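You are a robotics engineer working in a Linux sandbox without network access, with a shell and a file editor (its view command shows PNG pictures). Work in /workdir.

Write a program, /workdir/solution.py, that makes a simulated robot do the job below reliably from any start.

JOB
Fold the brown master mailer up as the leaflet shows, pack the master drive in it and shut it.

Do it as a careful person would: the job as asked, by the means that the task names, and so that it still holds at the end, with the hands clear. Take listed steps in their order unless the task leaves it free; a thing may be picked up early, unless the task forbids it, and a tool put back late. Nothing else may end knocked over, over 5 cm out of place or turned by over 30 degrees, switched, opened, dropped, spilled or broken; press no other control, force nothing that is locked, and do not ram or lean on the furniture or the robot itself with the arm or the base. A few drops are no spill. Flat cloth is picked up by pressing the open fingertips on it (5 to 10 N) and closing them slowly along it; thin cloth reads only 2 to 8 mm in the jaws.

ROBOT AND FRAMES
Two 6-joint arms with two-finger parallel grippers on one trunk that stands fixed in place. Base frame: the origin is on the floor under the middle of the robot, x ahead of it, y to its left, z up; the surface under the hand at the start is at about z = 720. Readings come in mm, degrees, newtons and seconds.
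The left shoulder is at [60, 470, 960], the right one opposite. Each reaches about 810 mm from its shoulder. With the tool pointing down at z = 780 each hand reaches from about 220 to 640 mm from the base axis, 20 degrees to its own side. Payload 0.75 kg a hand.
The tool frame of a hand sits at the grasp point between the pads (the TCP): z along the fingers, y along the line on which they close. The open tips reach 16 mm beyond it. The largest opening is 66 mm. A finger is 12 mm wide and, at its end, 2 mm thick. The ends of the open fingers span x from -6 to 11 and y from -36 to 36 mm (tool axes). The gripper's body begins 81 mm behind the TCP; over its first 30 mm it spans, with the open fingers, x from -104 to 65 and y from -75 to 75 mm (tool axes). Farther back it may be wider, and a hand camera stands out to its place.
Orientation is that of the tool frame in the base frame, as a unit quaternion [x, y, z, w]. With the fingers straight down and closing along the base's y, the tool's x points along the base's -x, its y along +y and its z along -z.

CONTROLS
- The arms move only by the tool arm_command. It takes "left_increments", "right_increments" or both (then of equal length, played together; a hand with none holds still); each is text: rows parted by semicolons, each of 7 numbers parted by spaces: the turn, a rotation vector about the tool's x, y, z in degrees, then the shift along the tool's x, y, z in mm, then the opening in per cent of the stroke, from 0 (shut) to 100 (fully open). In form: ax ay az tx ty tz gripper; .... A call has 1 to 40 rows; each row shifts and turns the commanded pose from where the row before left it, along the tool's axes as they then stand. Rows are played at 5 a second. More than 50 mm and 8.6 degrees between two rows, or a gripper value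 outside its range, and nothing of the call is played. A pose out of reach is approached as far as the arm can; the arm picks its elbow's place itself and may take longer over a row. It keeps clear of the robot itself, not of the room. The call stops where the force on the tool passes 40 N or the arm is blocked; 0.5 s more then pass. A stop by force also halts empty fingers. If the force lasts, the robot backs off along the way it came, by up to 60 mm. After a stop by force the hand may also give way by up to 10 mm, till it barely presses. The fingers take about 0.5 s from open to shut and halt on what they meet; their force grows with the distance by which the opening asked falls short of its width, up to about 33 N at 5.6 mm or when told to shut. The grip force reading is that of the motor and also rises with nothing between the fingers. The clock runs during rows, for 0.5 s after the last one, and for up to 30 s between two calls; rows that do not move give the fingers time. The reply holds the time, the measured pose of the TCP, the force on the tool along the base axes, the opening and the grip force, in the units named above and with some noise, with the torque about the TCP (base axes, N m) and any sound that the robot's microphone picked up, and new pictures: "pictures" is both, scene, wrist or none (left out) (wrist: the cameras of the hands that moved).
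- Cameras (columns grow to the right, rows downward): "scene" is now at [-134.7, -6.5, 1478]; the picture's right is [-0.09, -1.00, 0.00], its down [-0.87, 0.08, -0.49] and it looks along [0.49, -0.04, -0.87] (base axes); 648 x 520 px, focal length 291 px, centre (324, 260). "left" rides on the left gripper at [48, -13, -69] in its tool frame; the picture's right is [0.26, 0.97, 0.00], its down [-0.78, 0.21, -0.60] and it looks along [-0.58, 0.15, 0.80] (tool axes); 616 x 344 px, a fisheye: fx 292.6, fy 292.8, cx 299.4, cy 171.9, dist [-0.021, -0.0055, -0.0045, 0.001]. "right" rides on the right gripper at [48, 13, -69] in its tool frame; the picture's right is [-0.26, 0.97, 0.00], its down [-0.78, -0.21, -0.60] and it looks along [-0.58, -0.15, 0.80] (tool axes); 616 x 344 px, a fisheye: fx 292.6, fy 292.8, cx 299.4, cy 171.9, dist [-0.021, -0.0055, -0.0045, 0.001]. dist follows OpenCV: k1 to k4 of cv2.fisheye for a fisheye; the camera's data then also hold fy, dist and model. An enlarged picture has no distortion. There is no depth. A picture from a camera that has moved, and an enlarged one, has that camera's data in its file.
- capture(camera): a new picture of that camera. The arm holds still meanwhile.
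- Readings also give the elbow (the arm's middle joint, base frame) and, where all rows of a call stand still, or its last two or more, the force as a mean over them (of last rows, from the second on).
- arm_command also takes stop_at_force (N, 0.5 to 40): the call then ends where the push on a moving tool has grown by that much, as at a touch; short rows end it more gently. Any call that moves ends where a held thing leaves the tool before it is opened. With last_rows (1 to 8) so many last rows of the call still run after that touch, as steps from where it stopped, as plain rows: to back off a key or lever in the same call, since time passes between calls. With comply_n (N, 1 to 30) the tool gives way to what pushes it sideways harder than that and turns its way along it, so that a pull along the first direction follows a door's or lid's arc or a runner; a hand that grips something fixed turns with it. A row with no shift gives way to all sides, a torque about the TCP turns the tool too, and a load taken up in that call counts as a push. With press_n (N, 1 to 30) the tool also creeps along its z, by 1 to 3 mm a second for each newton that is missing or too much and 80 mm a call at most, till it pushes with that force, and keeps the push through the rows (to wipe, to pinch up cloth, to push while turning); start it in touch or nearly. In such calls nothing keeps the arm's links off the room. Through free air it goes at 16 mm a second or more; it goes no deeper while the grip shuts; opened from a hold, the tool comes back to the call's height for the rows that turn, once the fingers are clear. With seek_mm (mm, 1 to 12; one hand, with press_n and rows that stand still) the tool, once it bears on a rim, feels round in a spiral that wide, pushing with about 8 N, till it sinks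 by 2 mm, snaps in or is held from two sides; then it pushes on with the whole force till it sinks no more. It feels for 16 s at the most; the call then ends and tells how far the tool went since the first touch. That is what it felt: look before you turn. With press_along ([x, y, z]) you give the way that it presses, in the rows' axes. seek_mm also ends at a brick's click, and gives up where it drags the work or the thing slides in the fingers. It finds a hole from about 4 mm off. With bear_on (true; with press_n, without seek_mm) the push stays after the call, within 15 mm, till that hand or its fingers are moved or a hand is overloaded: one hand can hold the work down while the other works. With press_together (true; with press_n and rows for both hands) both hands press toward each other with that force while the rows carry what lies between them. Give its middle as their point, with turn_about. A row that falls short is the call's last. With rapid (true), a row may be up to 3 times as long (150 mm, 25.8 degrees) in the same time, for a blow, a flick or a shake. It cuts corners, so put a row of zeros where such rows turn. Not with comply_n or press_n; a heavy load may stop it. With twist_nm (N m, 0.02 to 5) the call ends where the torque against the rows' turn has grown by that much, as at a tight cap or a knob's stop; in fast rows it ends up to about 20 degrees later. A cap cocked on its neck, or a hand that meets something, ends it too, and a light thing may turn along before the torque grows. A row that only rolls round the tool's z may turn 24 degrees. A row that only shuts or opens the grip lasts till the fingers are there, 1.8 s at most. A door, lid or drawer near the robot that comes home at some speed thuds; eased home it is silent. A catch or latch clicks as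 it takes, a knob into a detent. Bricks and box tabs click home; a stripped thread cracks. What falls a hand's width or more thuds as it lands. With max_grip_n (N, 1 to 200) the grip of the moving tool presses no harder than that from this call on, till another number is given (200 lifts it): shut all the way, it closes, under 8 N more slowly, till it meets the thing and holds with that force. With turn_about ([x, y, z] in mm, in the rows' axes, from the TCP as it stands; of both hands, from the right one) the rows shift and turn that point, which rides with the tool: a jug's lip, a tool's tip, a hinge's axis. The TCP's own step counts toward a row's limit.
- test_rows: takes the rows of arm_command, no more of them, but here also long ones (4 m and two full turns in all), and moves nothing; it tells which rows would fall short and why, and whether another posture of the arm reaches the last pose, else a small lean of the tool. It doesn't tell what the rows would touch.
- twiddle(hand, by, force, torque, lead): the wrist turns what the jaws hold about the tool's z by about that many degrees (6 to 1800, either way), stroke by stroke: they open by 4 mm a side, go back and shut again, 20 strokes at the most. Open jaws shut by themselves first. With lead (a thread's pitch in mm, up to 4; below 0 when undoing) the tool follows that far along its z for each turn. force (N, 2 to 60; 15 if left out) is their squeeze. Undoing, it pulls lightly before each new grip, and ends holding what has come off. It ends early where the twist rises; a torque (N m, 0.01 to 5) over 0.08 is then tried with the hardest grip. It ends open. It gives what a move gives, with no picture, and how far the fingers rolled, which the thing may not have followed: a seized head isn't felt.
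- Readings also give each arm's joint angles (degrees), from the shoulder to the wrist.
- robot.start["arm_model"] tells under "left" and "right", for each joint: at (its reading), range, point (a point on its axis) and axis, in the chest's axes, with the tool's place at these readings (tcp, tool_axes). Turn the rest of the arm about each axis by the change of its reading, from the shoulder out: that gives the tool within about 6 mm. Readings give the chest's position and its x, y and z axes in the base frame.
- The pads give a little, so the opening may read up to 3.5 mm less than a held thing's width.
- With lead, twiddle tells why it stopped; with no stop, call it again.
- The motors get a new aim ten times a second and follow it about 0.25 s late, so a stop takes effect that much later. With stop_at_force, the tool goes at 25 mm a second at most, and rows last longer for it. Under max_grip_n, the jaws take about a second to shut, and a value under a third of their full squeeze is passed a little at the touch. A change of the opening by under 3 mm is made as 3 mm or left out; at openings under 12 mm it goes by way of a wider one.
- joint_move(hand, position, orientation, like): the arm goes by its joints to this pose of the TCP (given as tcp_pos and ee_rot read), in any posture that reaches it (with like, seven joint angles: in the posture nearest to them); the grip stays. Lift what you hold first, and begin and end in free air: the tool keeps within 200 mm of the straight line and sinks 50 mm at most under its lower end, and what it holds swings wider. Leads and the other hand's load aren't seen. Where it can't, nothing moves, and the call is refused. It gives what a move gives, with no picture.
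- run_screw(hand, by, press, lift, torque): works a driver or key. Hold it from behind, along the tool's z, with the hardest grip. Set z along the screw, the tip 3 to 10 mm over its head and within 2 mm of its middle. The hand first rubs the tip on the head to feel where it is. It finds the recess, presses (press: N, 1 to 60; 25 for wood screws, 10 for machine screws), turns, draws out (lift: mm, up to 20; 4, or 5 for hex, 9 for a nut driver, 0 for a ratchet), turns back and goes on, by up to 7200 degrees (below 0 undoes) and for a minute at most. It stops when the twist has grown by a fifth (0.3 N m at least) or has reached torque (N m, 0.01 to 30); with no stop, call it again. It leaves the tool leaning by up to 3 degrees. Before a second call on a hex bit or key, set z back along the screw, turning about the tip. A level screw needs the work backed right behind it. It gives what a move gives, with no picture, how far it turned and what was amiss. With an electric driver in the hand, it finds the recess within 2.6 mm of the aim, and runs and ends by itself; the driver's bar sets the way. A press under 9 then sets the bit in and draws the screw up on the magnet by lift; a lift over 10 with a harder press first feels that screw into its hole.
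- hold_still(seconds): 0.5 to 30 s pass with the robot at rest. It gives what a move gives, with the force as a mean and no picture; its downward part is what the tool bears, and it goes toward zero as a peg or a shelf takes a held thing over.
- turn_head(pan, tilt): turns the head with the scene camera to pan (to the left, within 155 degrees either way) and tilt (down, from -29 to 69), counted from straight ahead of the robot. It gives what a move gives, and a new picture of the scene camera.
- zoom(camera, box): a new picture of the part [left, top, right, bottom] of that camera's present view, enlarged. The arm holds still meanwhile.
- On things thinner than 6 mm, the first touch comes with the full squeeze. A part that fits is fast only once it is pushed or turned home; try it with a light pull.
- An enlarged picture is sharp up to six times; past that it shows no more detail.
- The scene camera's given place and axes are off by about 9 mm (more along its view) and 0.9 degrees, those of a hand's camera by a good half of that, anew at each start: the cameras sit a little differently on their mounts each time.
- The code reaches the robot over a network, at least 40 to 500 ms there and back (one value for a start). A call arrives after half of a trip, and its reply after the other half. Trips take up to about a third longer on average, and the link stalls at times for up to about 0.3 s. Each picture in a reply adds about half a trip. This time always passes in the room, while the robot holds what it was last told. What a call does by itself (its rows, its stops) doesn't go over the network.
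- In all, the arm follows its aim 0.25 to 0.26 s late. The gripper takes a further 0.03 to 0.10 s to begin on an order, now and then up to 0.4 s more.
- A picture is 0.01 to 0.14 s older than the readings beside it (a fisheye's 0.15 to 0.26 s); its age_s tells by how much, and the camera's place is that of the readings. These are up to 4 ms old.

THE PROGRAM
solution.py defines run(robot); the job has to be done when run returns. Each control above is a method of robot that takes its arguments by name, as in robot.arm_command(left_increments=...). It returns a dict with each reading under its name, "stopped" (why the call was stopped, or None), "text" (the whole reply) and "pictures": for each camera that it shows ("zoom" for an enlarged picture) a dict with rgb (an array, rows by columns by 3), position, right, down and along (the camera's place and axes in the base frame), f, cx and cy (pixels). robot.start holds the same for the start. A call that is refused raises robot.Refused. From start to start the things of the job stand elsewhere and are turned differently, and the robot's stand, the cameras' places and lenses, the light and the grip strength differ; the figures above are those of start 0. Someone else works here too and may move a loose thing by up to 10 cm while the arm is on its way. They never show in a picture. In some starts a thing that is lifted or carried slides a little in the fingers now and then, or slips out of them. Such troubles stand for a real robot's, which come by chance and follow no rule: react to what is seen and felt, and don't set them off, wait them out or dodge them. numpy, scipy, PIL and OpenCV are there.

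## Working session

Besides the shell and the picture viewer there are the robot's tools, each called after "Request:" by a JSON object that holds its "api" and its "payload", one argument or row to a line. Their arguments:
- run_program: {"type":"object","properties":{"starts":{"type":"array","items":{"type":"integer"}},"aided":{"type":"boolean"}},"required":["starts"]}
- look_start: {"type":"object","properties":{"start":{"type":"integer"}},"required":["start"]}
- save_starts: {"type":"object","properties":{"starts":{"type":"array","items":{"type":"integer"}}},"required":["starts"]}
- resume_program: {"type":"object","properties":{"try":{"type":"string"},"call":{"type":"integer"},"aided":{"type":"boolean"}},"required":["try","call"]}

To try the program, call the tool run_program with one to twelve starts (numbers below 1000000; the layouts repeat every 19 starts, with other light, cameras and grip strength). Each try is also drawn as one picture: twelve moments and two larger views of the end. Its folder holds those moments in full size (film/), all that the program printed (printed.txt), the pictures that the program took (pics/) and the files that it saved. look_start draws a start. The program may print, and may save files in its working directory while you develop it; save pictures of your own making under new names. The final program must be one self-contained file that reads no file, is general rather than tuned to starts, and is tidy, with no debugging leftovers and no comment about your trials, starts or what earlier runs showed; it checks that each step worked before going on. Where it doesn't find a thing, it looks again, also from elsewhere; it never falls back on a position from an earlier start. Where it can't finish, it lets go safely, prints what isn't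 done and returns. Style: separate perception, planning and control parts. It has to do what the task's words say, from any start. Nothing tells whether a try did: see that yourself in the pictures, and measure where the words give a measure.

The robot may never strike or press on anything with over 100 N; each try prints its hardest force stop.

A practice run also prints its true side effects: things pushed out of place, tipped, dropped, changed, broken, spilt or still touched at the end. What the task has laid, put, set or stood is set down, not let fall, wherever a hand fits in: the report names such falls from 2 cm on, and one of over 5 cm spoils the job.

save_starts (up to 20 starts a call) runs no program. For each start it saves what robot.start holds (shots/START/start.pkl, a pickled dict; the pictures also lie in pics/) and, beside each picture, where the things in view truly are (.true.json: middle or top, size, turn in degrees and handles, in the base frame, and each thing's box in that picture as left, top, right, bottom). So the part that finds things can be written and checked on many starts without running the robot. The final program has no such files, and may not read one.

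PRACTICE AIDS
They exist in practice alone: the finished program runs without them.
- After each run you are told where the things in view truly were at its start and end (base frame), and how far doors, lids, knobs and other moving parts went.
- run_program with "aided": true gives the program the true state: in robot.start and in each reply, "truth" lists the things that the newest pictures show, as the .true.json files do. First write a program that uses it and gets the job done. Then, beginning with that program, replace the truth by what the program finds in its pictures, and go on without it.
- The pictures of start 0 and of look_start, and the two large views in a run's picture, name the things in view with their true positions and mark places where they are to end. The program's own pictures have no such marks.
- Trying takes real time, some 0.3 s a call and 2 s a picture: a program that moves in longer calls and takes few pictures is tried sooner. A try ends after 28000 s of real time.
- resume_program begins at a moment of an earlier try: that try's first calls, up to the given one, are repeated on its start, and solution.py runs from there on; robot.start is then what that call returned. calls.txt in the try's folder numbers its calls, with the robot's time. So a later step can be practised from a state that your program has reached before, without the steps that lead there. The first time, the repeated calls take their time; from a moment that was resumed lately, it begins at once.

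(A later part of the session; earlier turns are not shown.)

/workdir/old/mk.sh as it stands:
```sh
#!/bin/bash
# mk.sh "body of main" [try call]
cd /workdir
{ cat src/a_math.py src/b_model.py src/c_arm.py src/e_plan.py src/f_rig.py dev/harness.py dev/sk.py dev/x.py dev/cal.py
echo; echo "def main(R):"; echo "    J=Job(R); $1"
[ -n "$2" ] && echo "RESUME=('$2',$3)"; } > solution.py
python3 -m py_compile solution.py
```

```bash
cd /workdir; cat src/g_job.py
```

```text
# ======================================================================
# Control: the job
# ======================================================================


class Job:
    """Each step starts from what the camera shows and ends with a check, so that it can be tried again."""

    def __init__(self, robot):
        self.rig = Rig(robot)
        self.eyes = Eyes(robot, self.rig.solids)
        self.calibration = None
        self.flat_place = None
        self.grip = None

    def steps(self):
        return [
            ("finding the mailer and the hands", self.get_bearings),
            ("laying the blank out", self.lay_out),
            ("raising the back wall", self.back_wall),
            ("raising the front wall", self.front_wall),
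            ("folding the left ears in", lambda: self.ears(LEFT)),
            ("folding the right ears in", lambda: self.ears(RIGHT)),
            ("rolling the right side wall in", lambda: self.side_wall(RIGHT)),
            ("rolling the left side wall in", lambda: self.side_wall(LEFT)),
            ("folding the left wing", lambda: self.wing(LEFT)),
            ("folding the right wing", lambda: self.wing(RIGHT)),
            ("folding the tuck flap", self.tuck),
            ("packing the drive", self.pack),
            ("shutting the lid", self.shut),
        ]

    # ---- Shared moves

    def look(self, expected=None):
        self.eyes.look(expected)
        self.rig.work = self.eyes.pose

    def look_again(self):
        """Just before a touch: the mailer has to be where it was."""
        before = self.eyes.pose
        self.look()
        require(near(before, self.eyes.pose, 15, 8), "the mailer has moved")

    def angle(self, name):
        return self.eyes.angles[name]

    @property
    def lid(self):
        """The lid's angle from upright."""
        return self.angle("back") + self.angle("lid") - 90

    @property
    def models(self):
        return {side: arm.model for side, arm in self.rig.arms.items()}

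    def withdraw(self, *sides):
        self.rig.work = np.eye(4)
        self.rig.swing({side: out_of_sight(side) for side in sides or HAND})
        if self.eyes.pose is not None:
            self.rig.work = self.eyes.pose

    def free_hands(self):
        """From anywhere: stop pressing, let go, draw back along the fingers and move away."""
        rig = self.rig
        self.grip = None
        for side in HAND:
            here = rig.way(side).but()
            loose = here.but(gap=min(STROKE, max(here.gap, rig.opening(side) + 24))) if rig.opening(side) > 1 else here
            for path in ([here, loose, loose, loose.but(back=50)], [loose.but(by=(side * 60, 0, 60), back=50)]):
                try:
                    rig.go(side, *path, speed=60)
                except Trouble as trouble:
                    print(f"drawing back: {trouble}")
        self.withdraw()

    def hold(self, spot, side, force):
        self.rig.go(side, spot.but(by=18 * UP))
        self.rig.go(side, spot, spot.pressing(force), speed=30)

    def unhold(self, side):
        here = self.rig.way(side)
        self.rig.go(side, here.but(), here.but(by=5 * UP), here.but(by=20 * UP))

    def steady(self, side, wall="front"):
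        """Have the box held by a wall."""
        rig = self.rig
        if self.grip == (side, wall):
            return
        self.let_go()
        far, close, grip = wall_grip(side, wall)
        rig.swing({side: far, -side: parked(-side)})
        self.look_again()
        rig.go(side, close, grip, grip.but(gap=0), grip.but(gap=0), grip.but(gap=0).pressing(5), speed=80)
        self.grip = side, wall
        require(rig.opening(side) > 1, "the fingers missed the wall")
        self.look()

    def let_go(self):
        if self.grip:
            side = self.grip[0]
            here = self.rig.way(side).but()
            far, close, grip = wall_grip(*self.grip)
            self.grip = None
            self.rig.go(side, here, here.but(gap=36), here.but(gap=36),
                        *[here.but(by=spot.tip - grip.tip, gap=36) for spot in (close, far)])

    def slide(self, goal, *sides):
        """Slide the mailer to a place on the table, with the hands as they are on it."""
        held = {side: [self.rig.way(side).but()] for side in sides}
        self.rig.work = goal
        self.rig.together(held, speed=45)

    # ---- Finding and laying out

    def get_bearings(self):
        rig, eyes = self.rig, self.eyes
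        for side in HAND:
            rig.anchor(side)
        self.withdraw()
        eyes.turn_head(4, 47)
        eyes.survey()
        self.calibration = Calibration({side: arm.nominal for side, arm in rig.arms.items()}, eyes.camera.pose)
        self.mount = eyes.mount
        rig.work = np.eye(4)
        for spots in zip(*map(showing_fingers, HAND)):
            rig.swing(dict(zip(HAND, spots)))
            view = eyes.picture((spots[0].tip + spots[1].tip) / 2 + 15 * UP, 430)
            self.calibration.sights += [(side, rig.joints(side), view) for side in HAND]
        self.withdraw()
        self.calibration.fit(26)
        self.calibrate()

    def calibrate(self):
        fit = self.calibration
        require(fit.fit(7) >= 5, "the fingertips are not clearly seen")
        for side, arm in self.rig.arms.items():
            arm.correct(fit.offsets(fit.x, side))
        self.eyes.mount = self.mount
        self.eyes.move_camera(fit.camera_move(fit.x))
        self.look()

    def lay_out(self):
        """Put the drive aside if it is in the way, and slide the blank to where both hands can fold it."""
        rig, eyes = self.rig, self.eyes
        self.look()
        goal = self.flat_place = flat_place(eyes.pose)
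        if not is_aside(eyes.find_drive(), eyes.pose, goal):
            self.carry_drive(place_aside(eyes.pose, goal))
            self.withdraw(RIGHT)
            require(is_aside(eyes.find_drive(), eyes.pose, goal), "the drive is still in the way")
        for _ in range(3):
            self.drag(goal)
            if near(goal, eyes.pose, 8, 3):
                break
        require(near(goal, eyes.pose, 16, 6), "the blank does not follow the fingers")
        self.feel_card({side: on_card(side, side * 75, 172, 30) for side in HAND})
        rig.together({side: [rig.way(side).but(), rig.way(side).but(by=60 * UP)] for side in HAND})
        self.calibrate()

    def feel_card(self, spots):
        """Press on the flat blank, which also tells how high the fingertips truly are."""
        rig = self.rig
        rig.swing({side: spot.but(by=70 * UP) for side, spot in spots.items()})
        work = rig.work
        self.look_again()
        rig.work = work
        rig.together({side: [spot.but(by=15 * UP)] for side, spot in spots.items()})
        rig.together({side: [spot, spot.pressing(8), spot.pressing(8)] for side, spot in spots.items()}, speed=30)
        self.calibration.touches += [(side, rig.joints(side), TABLE_Z + CARD - 1) for side in spots]

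    def drag(self, goal):
        rig = self.rig
        paths = plan_drag(self.models, self.eyes.pose, goal)
        rig.work = np.eye(4)
        self.feel_card({side: path[0] for side, path in paths.items()})
        rig.together({side: [spot.pressing(6) for spot in path] for side, path in paths.items()}, speed=70)
        rig.together({side: [path[-1].pressing(force) for force in (4, 3, 2, 1, 0)] + [path[-1].but(by=5 * UP)]
                      for side, path in paths.items()}, speed=20)
        rig.together({side: [path[-1].but(by=70 * UP)] for side, path in paths.items()})
        self.eyes.pose = goal
        self.look()

    def carry_drive(self, goal, route=()):
        """Carry the drive to a goal, low over the table; `route` holds the shifts from the goal to pass on the way."""
        rig, eyes = self.rig, self.eyes
        rig.work = np.eye(4)
        drive = eyes.find_drive()
        pick, place = plan_carry(self.models[RIGHT], drive, goal)
        rig.swing({RIGHT: pick.but(by=110 * UP)})
        rig.go(RIGHT, pick.but(by=45 * UP))
        seen = eyes.drive_near(drive)
        require(seen is not None and near(drive, seen, 4, 5), "the drive has moved")
        rig.go(RIGHT, pick, pick.but(gap=0), pick.but(gap=0), speed=60)
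        require(46 < rig.opening(RIGHT) < 57, "the fingers missed the drive")
        pick, place = pick.but(gap=0), place.but(gap=0)
        rig.go(RIGHT, pick.but(by=14 * UP), *[place.but(by=goal[:3, :3] @ by) for by in route], place.but(by=14 * UP),
               speed=100)
        rig.go(RIGHT, place, place.pressing(4), speed=20)
        rig.go(RIGHT, place.but(gap=61), place.but(gap=61), place.but(by=25 * UP, gap=61),
               place.but(by=62 * UP, gap=50), speed=80)
        rig.work = eyes.pose

    # ---- Folding the tray

    def back_wall(self):
        rig = self.rig
        self.look()
        if self.angle("back") < 20:
            if not near(self.flat_place, self.eyes.pose, 20, 8):
                self.lay_out()
            self.pry_wing()
            rig.go(LEFT, beside_wing(10, 25), *round_to_wing())
            self.unhold(RIGHT)
            self.hold(on_card(RIGHT, 62, -30, 42, -10, 90), RIGHT, 16)
            self.look()
            rig.go(LEFT, under_wing(-122, 3), under_wing(-96, 3), speed=40)
            pinch = wing_pinch(4, 3)
            rig.go(LEFT, *[rig.way(LEFT).towards(pinch, part) for part in steps(0.125, 1, 0.125)], pinch, pinch)
        else:
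            pinch = wing_pinch(self.angle("back"), self.angle("lid"))
            rig.swing({LEFT: pinch.but(back=60, gap=STROKE), RIGHT: on_card(RIGHT, 62, -30, 42, -10, 90).but(by=90 * UP)})
            self.look_again()
            self.hold(on_card(RIGHT, 62, -30, 42, -10, 90), RIGHT, 16)
            rig.go(LEFT, pinch.but(gap=STROKE), pinch, pinch, speed=60)
        require(rig.opening(LEFT) > 1, "the fingers missed the wing")
        rig.go(LEFT, *[wing_pinch(angle, push=2) for angle in steps(self.angle("back") + 8, 85, 7)],
               *[wing_pinch(angle, 0) for angle in steps(80, 50, 10)], speed=70)
        self.eyes.angles.update({"back": 47, "lid": 5, WING: 30})
        self.unhold(RIGHT)
        self.look()
        self.eyes.pose = shift(74, 0, 0) @ self.flat_place
        self.slide(self.eyes.pose, LEFT, RIGHT)
        self.look()
        self.crease_back()
        self.crease_front()

    def pry_wing(self):
        rig = self.rig
        holder = on_card(RIGHT, 58, 170, 40, -15, 90)
        rig.swing({LEFT: beside_wing(8, 100), RIGHT: holder.but(by=100 * UP)})
        self.look_again()
        self.hold(holder, RIGHT, 19)
        for _ in range(3):
            self.look()
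            holder = rig.way(RIGHT)
            if self.angle(WING) < 18:
                rig.go(LEFT, beside_wing(7, 40), beside_wing(7, 15))
                rig.go(LEFT, beside_wing(7, 0), beside_wing(7, -1).pressing(5), speed=25)
                floor = rig.tip(LEFT)[2]
                first = prying(floor, 32, 0.5)
                for path in (first + [first[-1].but(), beside_wing(3, 16), beside_wing(5, floor + 2)],
                             prying(floor, 54, 2)):
                    path = rig.spread(LEFT, path, 18)
                    rig.together({LEFT: path, RIGHT: [holder.but(force=holder.force - spot.force * (0.6, 0.6, 0))
                                                      for spot in path]})
                rig.go(LEFT, rig.way(LEFT).but(), beside_wing(14, 30))
                self.look({WING: 32})
            if self.angle(WING) >= 18:
                return
        raise Trouble("the wing does not lift")

    def crease_back(self):
        """Fold the back wall well past upright, so that it springs back to upright, and straighten the lid on it."""
        rig = self.rig
        self.hold(on_card(RIGHT, 76, -97, 42, -16), RIGHT, 24)
        rig.go(LEFT, *[wing_pinch(angle, 8, push=3.5) for angle in steps(60, 155, 7)], speed=70)
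        rig.wait(8)
        rig.go(LEFT, *[wing_pinch(angle, 0) for angle in steps(155, 92, 10)],
               *[wing_pinch(92, -angle, 0, angle / 9) for angle in steps(0, 42, 7)], wing_pinch(86, -8, 0), speed=70)
        self.eyes.angles.update({"back": 82, "lid": 0, WING: 2, ("back ear", LEFT): -12, ("back ear", RIGHT): -12})
        self.unhold(RIGHT)
        require(rig.opening(LEFT) > 1, "the wing slipped out of the fingers")
        self.look()

    def crease_front(self):
        """Tip the blank over the pinned front wall, which then stands off the table for a finger to get under."""
        rig = self.rig
        self.hold(on_card(RIGHT, 70, -72, 40, -16), RIGHT, 20)
        rig.go(LEFT, *[tipped_forward(angle, 3) for angle in steps(0, 60, 6)], speed=60)
        rig.wait(2)
        rig.go(LEFT, *[tipped_forward(angle) for angle in steps(60, 22, 8)], speed=80)
        rig.go(LEFT, tipped_forward(22).but(gap=40), tipped_forward(22).but(gap=40, back=50))
        here = rig.way(RIGHT)
        rig.go(RIGHT, here.but(), here.but(by=14 * UP), speed=12)
        rig.go(RIGHT, here.but(by=(10, 0, 50)), way(RIGHT, (135, -60, 70), 40, -10))
        self.look({"front": 20})
        require(self.angle("back") > 65, "the back wall does not stay up")
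        require(self.angle("front") > 10, "the front wall does not lift")

    def front_wall(self):
        rig = self.rig
        holder = on_card(RIGHT, 110, 9, 40)
        rig.swing({LEFT: way(LEFT, (-100, -50, 130), 10, -10, -80, STROKE), RIGHT: holder.but(by=(25, -30, 66))})
        self.look_again()
        self.hold(holder, RIGHT, 20)
        self.look()
        rig.go(LEFT, before_front(110).but(by=(0, 10, 0)), before_front(75), before_front(5), speed=160)
        rig.go(LEFT, *[front_push(angle, np.interp(angle, (8, 30, 120, 150), (0, 4, 6, 10)))
                       for angle in steps(8, 148, 8)], speed=40)
        rig.wait(8)
        rig.go(LEFT, *[front_push(angle, max(0, (angle - 90) / 9)) for angle in steps(145, 75, 10)],
               front_push(75).but(by=(0, -5, 60)), speed=60)
        self.unhold(RIGHT)
        rig.go(LEFT, rig.way(LEFT).but(by=(-170, 0, 30)), speed=200)
        self.look({"front": 87, ("front ear", LEFT): -11, ("front ear", RIGHT): -11})
        require(self.angle("front") > 70, "the front wall does not stay up")

    def ears(self, side):
        rig = self.rig
        self.steady(-side)
        for end in (FRONT, BACK):
            name = EAR[end], side
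            if self.angle(name) > 60:
                continue
            rig.go(side, ear_push(side, end, -42, 75, 45), ear_push(side, end, -42, radius=42), speed=150)
            last = ear_push(side, end, 168).but(force=(0, 3 * end, 0))
            rig.go(side, *[ear_push(side, end, angle) for angle in steps(-25, 160, 10)], last, last, last, speed=70)
            rig.go(side, *[ear_push(side, end, angle) for angle in steps(160, 70, 15)],
                   ear_push(side, end, 70, 70, 45), way(side, (side * 160, 0, 85), 50))
            if end == BACK:
                self.eyes.angles["back"] = min(self.angle("back"), 74)
            self.look({name: 83})
            require(self.angle(name) > 60, f"the {EAR[end]} does not stay in")

    def side_wall(self, side):
        rig = self.rig
        self.steady(-side)
        if self.angle("back") < 80:
            lid = self.angle("lid")
            rig.go(side, behind_lid(side, 85, lid, 160), behind_lid(side, 60, lid, 150), behind_lid(side, 60, lid),
                   speed=150)
            rig.go(side, behind_lid(side, 80, lid), behind_lid(side, 95, lid), speed=50)
            rig.go(side, behind_lid(side, 80, lid), behind_lid(side, 80, lid, 170), speed=150)
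            self.look({"back": 88})
        held = rig.way(-side)
        rig.go(side, at_flap(side, SIDE_EDGE + 12, 70), at_flap(side, SIDE_EDGE + 12, 9))
        rig.go(-side, tilted(held, side, 0), tilted(held, side, 10), speed=30)
        rig.go(side, at_flap(side, SIDE_EDGE - 18, 9), speed=60)
        rig.together({-side: rig.spread(-side, [tilted(held, side, 0), held], 12),
                      side: rig.spread(side, [at_flap(side, SIDE_EDGE - 20, 16)], 8)})
        rig.go(side, *side_sweep(side), speed=45)
        if side == RIGHT:
            self.eyes.pose = on_table(376, 40, -90)
            self.slide(self.eyes.pose, LEFT, RIGHT)
            rig.go(-side, rig.way(-side).pressing(5))
        rig.go(side, *[side_pinch(side, gap, z, 6) for gap, z in ((40, 30), (28, 31), (16, 32), (0, 32), (0, 32))],
               speed=20)
        clicked = rig.heard("click")
        for up, down in ((12, -14), (10, -18)):
            rig.go(side, *[side_pinch(side, 0, 31, up)] * 2, *[side_pinch(side, 0, 30, down)] * 2, speed=25)
            clicked = clicked or rig.heard("click")
            if clicked:
                break
        loose = rig.way(side).but(gap=30)
        rig.go(side, loose, loose, loose.but(back=60), loose.but(by=(side * 80, 0, 20), back=60))
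        self.look({(name, side): 90 for name in ("outer", "top", "inner")})
        require(clicked, "the tabs have not clicked into their slots")

    # ---- The lid and the drive

    def wing(self, side):
        """Fold a wing by hand, then squeeze it flat against the lid so that it stays at a right angle."""
        rig = self.rig
        self.steady(-side, "front" if side == LEFT else "side")
        if side == RIGHT:
            self.eyes.pose = on_table(362, 30, -90)
            self.slide(self.eyes.pose, LEFT)
            rig.go(LEFT, rig.way(LEFT).pressing(5))
            self.look()
        name = "wing", side

        def at(u, gap, fold=0.0, back=0.0):
            return at_wing(side, self.eyes.angles, u, gap, fold).but(back=back)

        rig.swing({side: at(50, STROKE, back=60)})
        start = self.angle(name)
        if start < 46:
            rig.go(side, at(22, STROKE, start, 40), at(22, STROKE, start), at(22, 0, start), at(22, 0, start), speed=90)
            require(rig.opening(side) > 1, "the fingers missed the wing")
            rig.go(side, *[at(22, 0, angle) for angle in steps(start, 108, 8)], *[at(22, 0, 108)] * 8, speed=90)
            rig.go(side, *[at(22, 0, angle) for angle in steps(108, 60, 10)], at(22, 30, 60), at(22, 30, 60, 50),
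                   at(55, 56, back=60))
            self.look({name: 57})
        rig.go(side, at(45, 56))
        rig.go(side, at(10, 56), at(-14, 56), at(-22, 46), at(-24, 24), at(-24, 0), at(-24, 0), speed=40)
        rig.wait(2)
        rig.go(side, at(-24, STROKE), at(-24, STROKE), at(10, STROKE), at(55, STROKE, back=30), speed=60)
        self.look({name: 100})
        require(self.angle(name) > 80, "the wing does not stay folded")

    def tuck(self):
        rig = self.rig
        self.steady(LEFT, "side")
        lid, tuck = self.lid, self.angle("tuck")
        astride, pinch = tuck_pinch(lid, tuck, STROKE), tuck_pinch(lid, tuck)
        rig.swing({RIGHT: astride.but(by=(60, 0, 0), back=60)})
        rig.go(RIGHT, astride.but(back=50), astride, pinch, pinch, speed=80)
        require(rig.opening(RIGHT) > 1, "the fingers missed the tuck flap")
        rig.go(RIGHT, *[tuck_pinch(*blend([(0, lid, tuck), (1, -80, 120)], part)) for part in steps(0, 1, 0.08)],
               speed=70)
        rig.wait(4)
        loose = tuck_pinch(-45, 68, 40)
        rig.go(RIGHT, *[tuck_pinch(*blend([(0, -80, 120), (1, -45, 68)], part)) for part in steps(0, 1, 0.2)],
               loose, loose.but(back=60), speed=70)
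        rig.go(RIGHT, loose.but(by=(110, -30, 20), back=60))
        self.look({"lid": -43, "tuck": 67})
        require(self.angle("tuck") > 48, "the tuck flap does not stay folded")

    def pack(self):
        rig, eyes = self.rig, self.eyes
        self.let_go()
        self.withdraw()
        self.look()
        goal = eyes.pose @ shift(0, 2, CARD)
        self.carry_drive(goal, [(160, -6, 14), (160, -6, WALL + 10), (0, -6, WALL + 10), (0, 0, WALL - 5)])
        rig.go(RIGHT, way(RIGHT, (0, -20, 110), 25, 0, 90), way(RIGHT, (170, -20, 130), 30, 0, 90))
        eyes.drive_near(goal, CARD)

    def shut(self):
        rig = self.rig
        self.look()
        path = lowering_lid(self.lid, self.angle("tuck"))
        slope = self.lid + self.angle("tuck")
        ready = path[0].but(by=18 * np.array([0, cosd(slope), sind(slope)]))
        rig.swing({RIGHT: ready.but(by=(130, -40, 10))})
        rig.go(RIGHT, ready.but(by=(70, 0, 10)), ready)
        rig.go(RIGHT, *path, speed=50)
        rig.swing({LEFT: behind_box(15, 90, -170)})
        self.look({"lid": 45, "tuck": 93})
        rig.go(LEFT, behind_box(26, 70, -100), behind_box(26, 30), behind_box(24, 10))
        rig.go(LEFT, behind_box(12, 8), behind_box(12, 3), behind_box(12, 3).pressing(14), speed=25)
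        rig.go(RIGHT, *[lid_span(lid, tuck, force=(0, 4, -3)) for lid, tuck in [(52, 116)] * 5 + [(62, 116), (71, 114)]],
               speed=20)
        rig.go(RIGHT, on_lid(73, -4, 5), on_lid(80, 8, 7), on_lid(89, 10, 9), speed=20)
        rig.wait(4)
        rig.go(RIGHT, on_lid(90, 10).but(by=5 * UP), speed=20)
        here = rig.way(LEFT)
        rig.together({RIGHT: [on_lid(90, 10).but(by=70 * UP), on_lid(90, 0).but(by=(170, 0, 90))],
                      LEFT: [here.but(by=by) for by in ((0, 0, 0), (0, 15, 10), (0, 20, 80), (-170, 0, 110))]})
        rig.wait(5)
        self.look({"lid": 90, "tuck": 90})
        require(self.lid > 80, "the lid does not stay shut")


def attempt(job, name, step, refusal):
    for _ in range(3):
        try:
            step()
            return True
        except (Trouble, refusal) as trouble:
            print(f"{name}: {trouble}")
            job.free_hands()
    return False


def run(robot):
    job = Job(robot)
    steps = job.steps()
    for done, (name, step) in enumerate(steps):
        if not attempt(job, name, step, robot.Refused):
            print("Not done: " + ", ".join(name for name, _ in steps[done:]))
            return
    print("The mailer is folded, packed and shut.")
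```

```bash
cd /workdir; cat dev/harness.py; cat dev/mk.sh; cat dev/mon.py
```

```text
# ---- development harness: logging, truth-based eyes, record/resume ----
import sys, pickle, time, glob
np.set_printoptions(precision=1,suppress=True,linewidth=220)
_TN={'front':'front wall','back':'back wall','lid':'lid','tuck':'tuck flap','front ear':'front ear','back ear':'back ear','outer':'outer wall','top':'wall top','inner':'inner wall','wing':'lid wing'}
_AB={'front':'F','back':'B','lid':'lid','tuck':'tuck','front ear':'fe','back ear':'be','outer':'o','top':'t','inner':'i','wing':'w'}
def _tn(n): return 'brown master mailer '+(_TN[n] if isinstance(n,str) else HAND[n[1]]+' '+_TN[n[0]])
def ab(n): return _AB[n] if isinstance(n,str) else HAND[n[1]][0]+_AB[n[0]]
def true_angles(r):
    T={x['name']:x for x in r.get('truth',[])}
    return {n:T[_tn(n)]['now'] for n in PANELS if n!='base' and _tn(n) in T}
def true_drive(r):
    for x in r.get('truth',[]):
        if x['name']=='master drive': return x
def true_pose(r,known={}):
    T={x['name']:x for x in r.get('truth',[])}; A={**known,**true_angles(r)}; P=[];Q=[]; b=T.get('brown master mailer')
    if b: P.append((0,0)); Q.append(b['centre'][:2])
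    for n,(par,p,_,_) in PANELS.items():
        if par is None or _tn(n) not in T or n[0]=='wing': continue
        q=par; ok=True
        while q!='base': ok&=q in A; q=PANELS[q][0]
        if ok: P.append(panel_point(par,A,p[0],{'back ear':83.5,'front ear':-83.5}.get(n[0],p[1]),MID)[:2]); Q.append(T[_tn(n)]['pivot'][:2])
    if len(P)<2 and not b: return None
    P=np.array(P,float);Q=np.array(Q,float); p=P-P.mean(0); q=Q-Q.mean(0); y=np.radians(b['yaw']) if b else 0; w=3e3 if b else 0
    yaw=np.degrees(np.arctan2((p[:,0]*q[:,1]-p[:,1]*q[:,0]).sum()+w*np.sin(y),(p*q).sum()+w*np.cos(y)))
    return on_table(*(Q.mean(0)-turn((0,0,1),yaw)[:2,:2]@P.mean(0)),yaw)
OUT=[]; FINE=False; ECHO=False; T00=time.time(); RESUME=None
def say(*a):
    OUT.append(' '.join(str(x) for x in a))
    if ECHO: print(OUT[-1])
    else: open('out.txt','w').write('\n'.join(OUT)+'\n')
class Rec:
    def __init__(s,robot):
        s._r=robot; s.Refused=robot.Refused; s._old=[]; s.rig=None; s.A={}; s.shown={}; s.P=None; s.ptxt=''
        if RESUME and not ECHO: s._old=pickle.load(open(glob.glob('/workdir/runs/'+RESUME[0]+'*/rec.pkl')[0],'rb'))[:RESUME[1]+1]
        s.start=s._old[0][2] if s._old else robot.start; s._log=[('start',{},s.start)]
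    def note(s,i,name,kw,r):
        f=sys._getframe(2)
        while f.f_code.co_name in ('go','swing','together','wait','look','picture','<lambda>','_look','track'): f=f.f_back
        s.A.update(true_angles(r)); P=true_pose(r,s.A); s.P=s.P if P is None else P; t='%d %.0f %s'%(i,r.get('time',0),f.f_code.co_name if name=='arm_command' else name[:4])
        if s.P is not None:
            b=[x for x in r.get('truth',[]) if x['name']=='brown master mailer']
            p=' (%.0f %.0f %.0f%s)'%(s.P[0,3],s.P[1,3],yaw_of(s.P),' t%g'%b[0]['tilt'] if b and b[0]['tilt'] else '')
            if p!=s.ptxt: t+=p; s.ptxt=p
        for n,a in s.A.items():
            if abs(a-s.shown.get(n,0))>=1.5: t+=' %s=%.0f'%(ab(n),a); s.shown[n]=a
        for sd,h in HAND.items():
            if s.rig and h+'_increments' in kw:
                arm=s.rig.arms[sd]; M=arm.model.chain(arm.joints(r))[0]; I=inverse(s.rig.work if s.P is None else s.P); v=lambda x:' '.join(('%.1f' if FINE else '%.0f')%(a+1e-9) for a in x).replace('-0 ','0 ')
                t+=' |%s %s e %s F %s o%.0f'%(h[0],v(apply(I@M,arm.way.contact)),v(I[:3,:3]@(apply(M,arm.way.contact)-arm.way.tip)),v(-I[:3,:3]@r[h+'_wrist_force']),r[h+'_opening'])
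        x=' '.join(l for l in r.get('text','').split('\n') if not l.startswith(('left_','right_','chest','head','time','left joints allow','right joints allow','stops so far','taken')))
        if name!='zoom': say(t,'' if 'of its own' in x else x[:200])
    def __getattr__(s,name):
        def f(**kw):
            i=len(s._log)
            if i<len(s._old):
                assert s._old[i][0]==name,(i,name,s._old[i][0]); r=s._old[i][2]
                if s._old[i][1]!=kw: say('!! differs',i)
            else:
                try: r=getattr(s._r,name)(**kw)
                except s.Refused as e: r=dict(refused=str(e))
            s._log.append((name,kw,r))
            if 'refused' in r: say('REFUSED',r['refused']); raise s.Refused(r['refused'])
            s.note(i,name,kw,r); return r
        return f

_print=print
def print(*a):
    if ECHO: _print(*a)
    else: say('##',*a); _print(*a)
LOOKS=[]
_Eyes=Eyes
class Eyes(_Eyes):
    def track(s,pose,angles,worked):
        R=s.robot; t=time.process_time(); before=dict(s.angles); out=_Eyes.track(s,pose,angles,worked); p,A,share=out
        LOOKS.append(dict(i=len(R._log)-1,pose=pose,before=before,angles=angles,worked=worked,out=out,mount=s.mount,screens=s.screens(),P=R.P,A=dict(R.A),pal=vars(s.palette),whole=None))
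        if R.P is not None:
            d=inverse(R.P)@p
            say('   see %d sh %.2f d(%.1f %.1f %.1f)'%(len(R._log)-1,share,d[0,3],d[1,3],yaw_of(d)),' '.join('%s %.0f/%.0f'%(ab(n),A[n],R.A.get(n,0)) for n in A if n in worked or (n in('back','lid') and abs(A[n]-R.A.get(n,0))>3)),'%.1fs'%(time.process_time()-t))
        else: say('   see %d sh %.2f (%.0f %.0f %.0f)'%(len(R._log)-1,share,p[0,3],p[1,3],yaw_of(p)),' '.join('%s %.0f'%(ab(n),A[n]) for n in A if n in worked or n in('back','lid')))
        return out
    def drive_near(s,guess,height=0.):
        p=_Eyes.drive_near(s,guess,height); d=true_drive(s.robot._log[-1][2])
        say('   drive',None if p is None else '%.1f %.1f %.0f'%(p[0,3],p[1,3],wrap(yaw_of(p),180)),d and (d['centre'],wrap(d['yaw'],180),d['tilt'])); return p
_Cal=Calibration
class Calibration(_Cal):
    def fit(s,reach):
        t=time.process_time(); n=_Cal.fit(s,reach); tips=np.vstack(hand_solids(0)[:2])
        say('   cal',n,s.x,np.array([apply(s.tool(s.x,sd,q),tips)[:,2].min()-z for sd,q,z in s.touches]),'%.1fs'%(time.process_time()-t)); return n
class TruthEyes:
    def __init__(s,robot,screens): s.R=robot; s.pose=None; s.angles={n:0. for n in PANELS if n!='base'}
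    def look(s,expected=None): s.R.capture(camera='scene'); s.angles.update(s.R.A); s.pose=s.R.P
    def find_drive(s): d=true_drive(s.R.capture(camera='scene')); return on_table(*d['centre'][:2],d['yaw'])
    def drive_near(s,guess,height=0): return s.find_drive()
_Job=Job
class Job(_Job):
    def __init__(s,robot): _Job.__init__(s,robot); robot.rig=s.rig; globals()['J']=s
    def steps(s): return _Job.steps(s)[FIRST:LAST]
FIRST=0; LAST=None
_run=run
def run(robot):
    R=Rec(robot)
    try: _run(R)
    except Exception:
        import traceback; say(traceback.format_exc()); raise
    finally:
        if not ECHO: pickle.dump(R._log,open('rec.pkl','wb')); pickle.dump(LOOKS,open('looks.pkl','wb'))
#!/bin/bash
# mk.sh ["extra code"] [try call]
cd /workdir
{ cat src/[a-g]_*.py dev/harness.py; echo "$1"
[ -n "$2" ] && echo "RESUME=('$2',$3)"; } > solution.py
python3 -m py_compile solution.py
import sys,glob,cv2,numpy as np
d=sorted(glob.glob('/workdir/runs/'+sys.argv[1]+'*'))[-1]
fs=[f for f in sorted(glob.glob(d+'/pics/*.png')) if not f.split('/')[-1].startswith('000')]
if len(sys.argv)>2 and sys.argv[2]: fs=[f for f in fs if any(k in f.split('/')[-1] for k in sys.argv[2].split(','))]
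if len(sys.argv)>3: fs=eval('fs['+sys.argv[3]+']')
n=3 if len(fs)<=9 else 4
w=520 if n==3 else 460; h=int(w*.8); ims=[]
for f in fs:
    im=cv2.imread(f); s=min(w/im.shape[1],h/im.shape[0]); im=cv2.resize(im,None,fx=s,fy=s,interpolation=cv2.INTER_AREA)
    o=np.zeros((h,w,3),np.uint8); o[:im.shape[0],:im.shape[1]]=im[:h,:w]; cv2.putText(o,f.split('/')[-1][:-4],(4,16),0,.55,(255,255,0),2); ims.append(o)
while len(ims)%n: ims.append(ims[0]*0)
cv2.imwrite('/workdir/pics/t.png',np.vstack([np.hstack(ims[i:i+n]) for i in range(0,len(ims),n)]))
```

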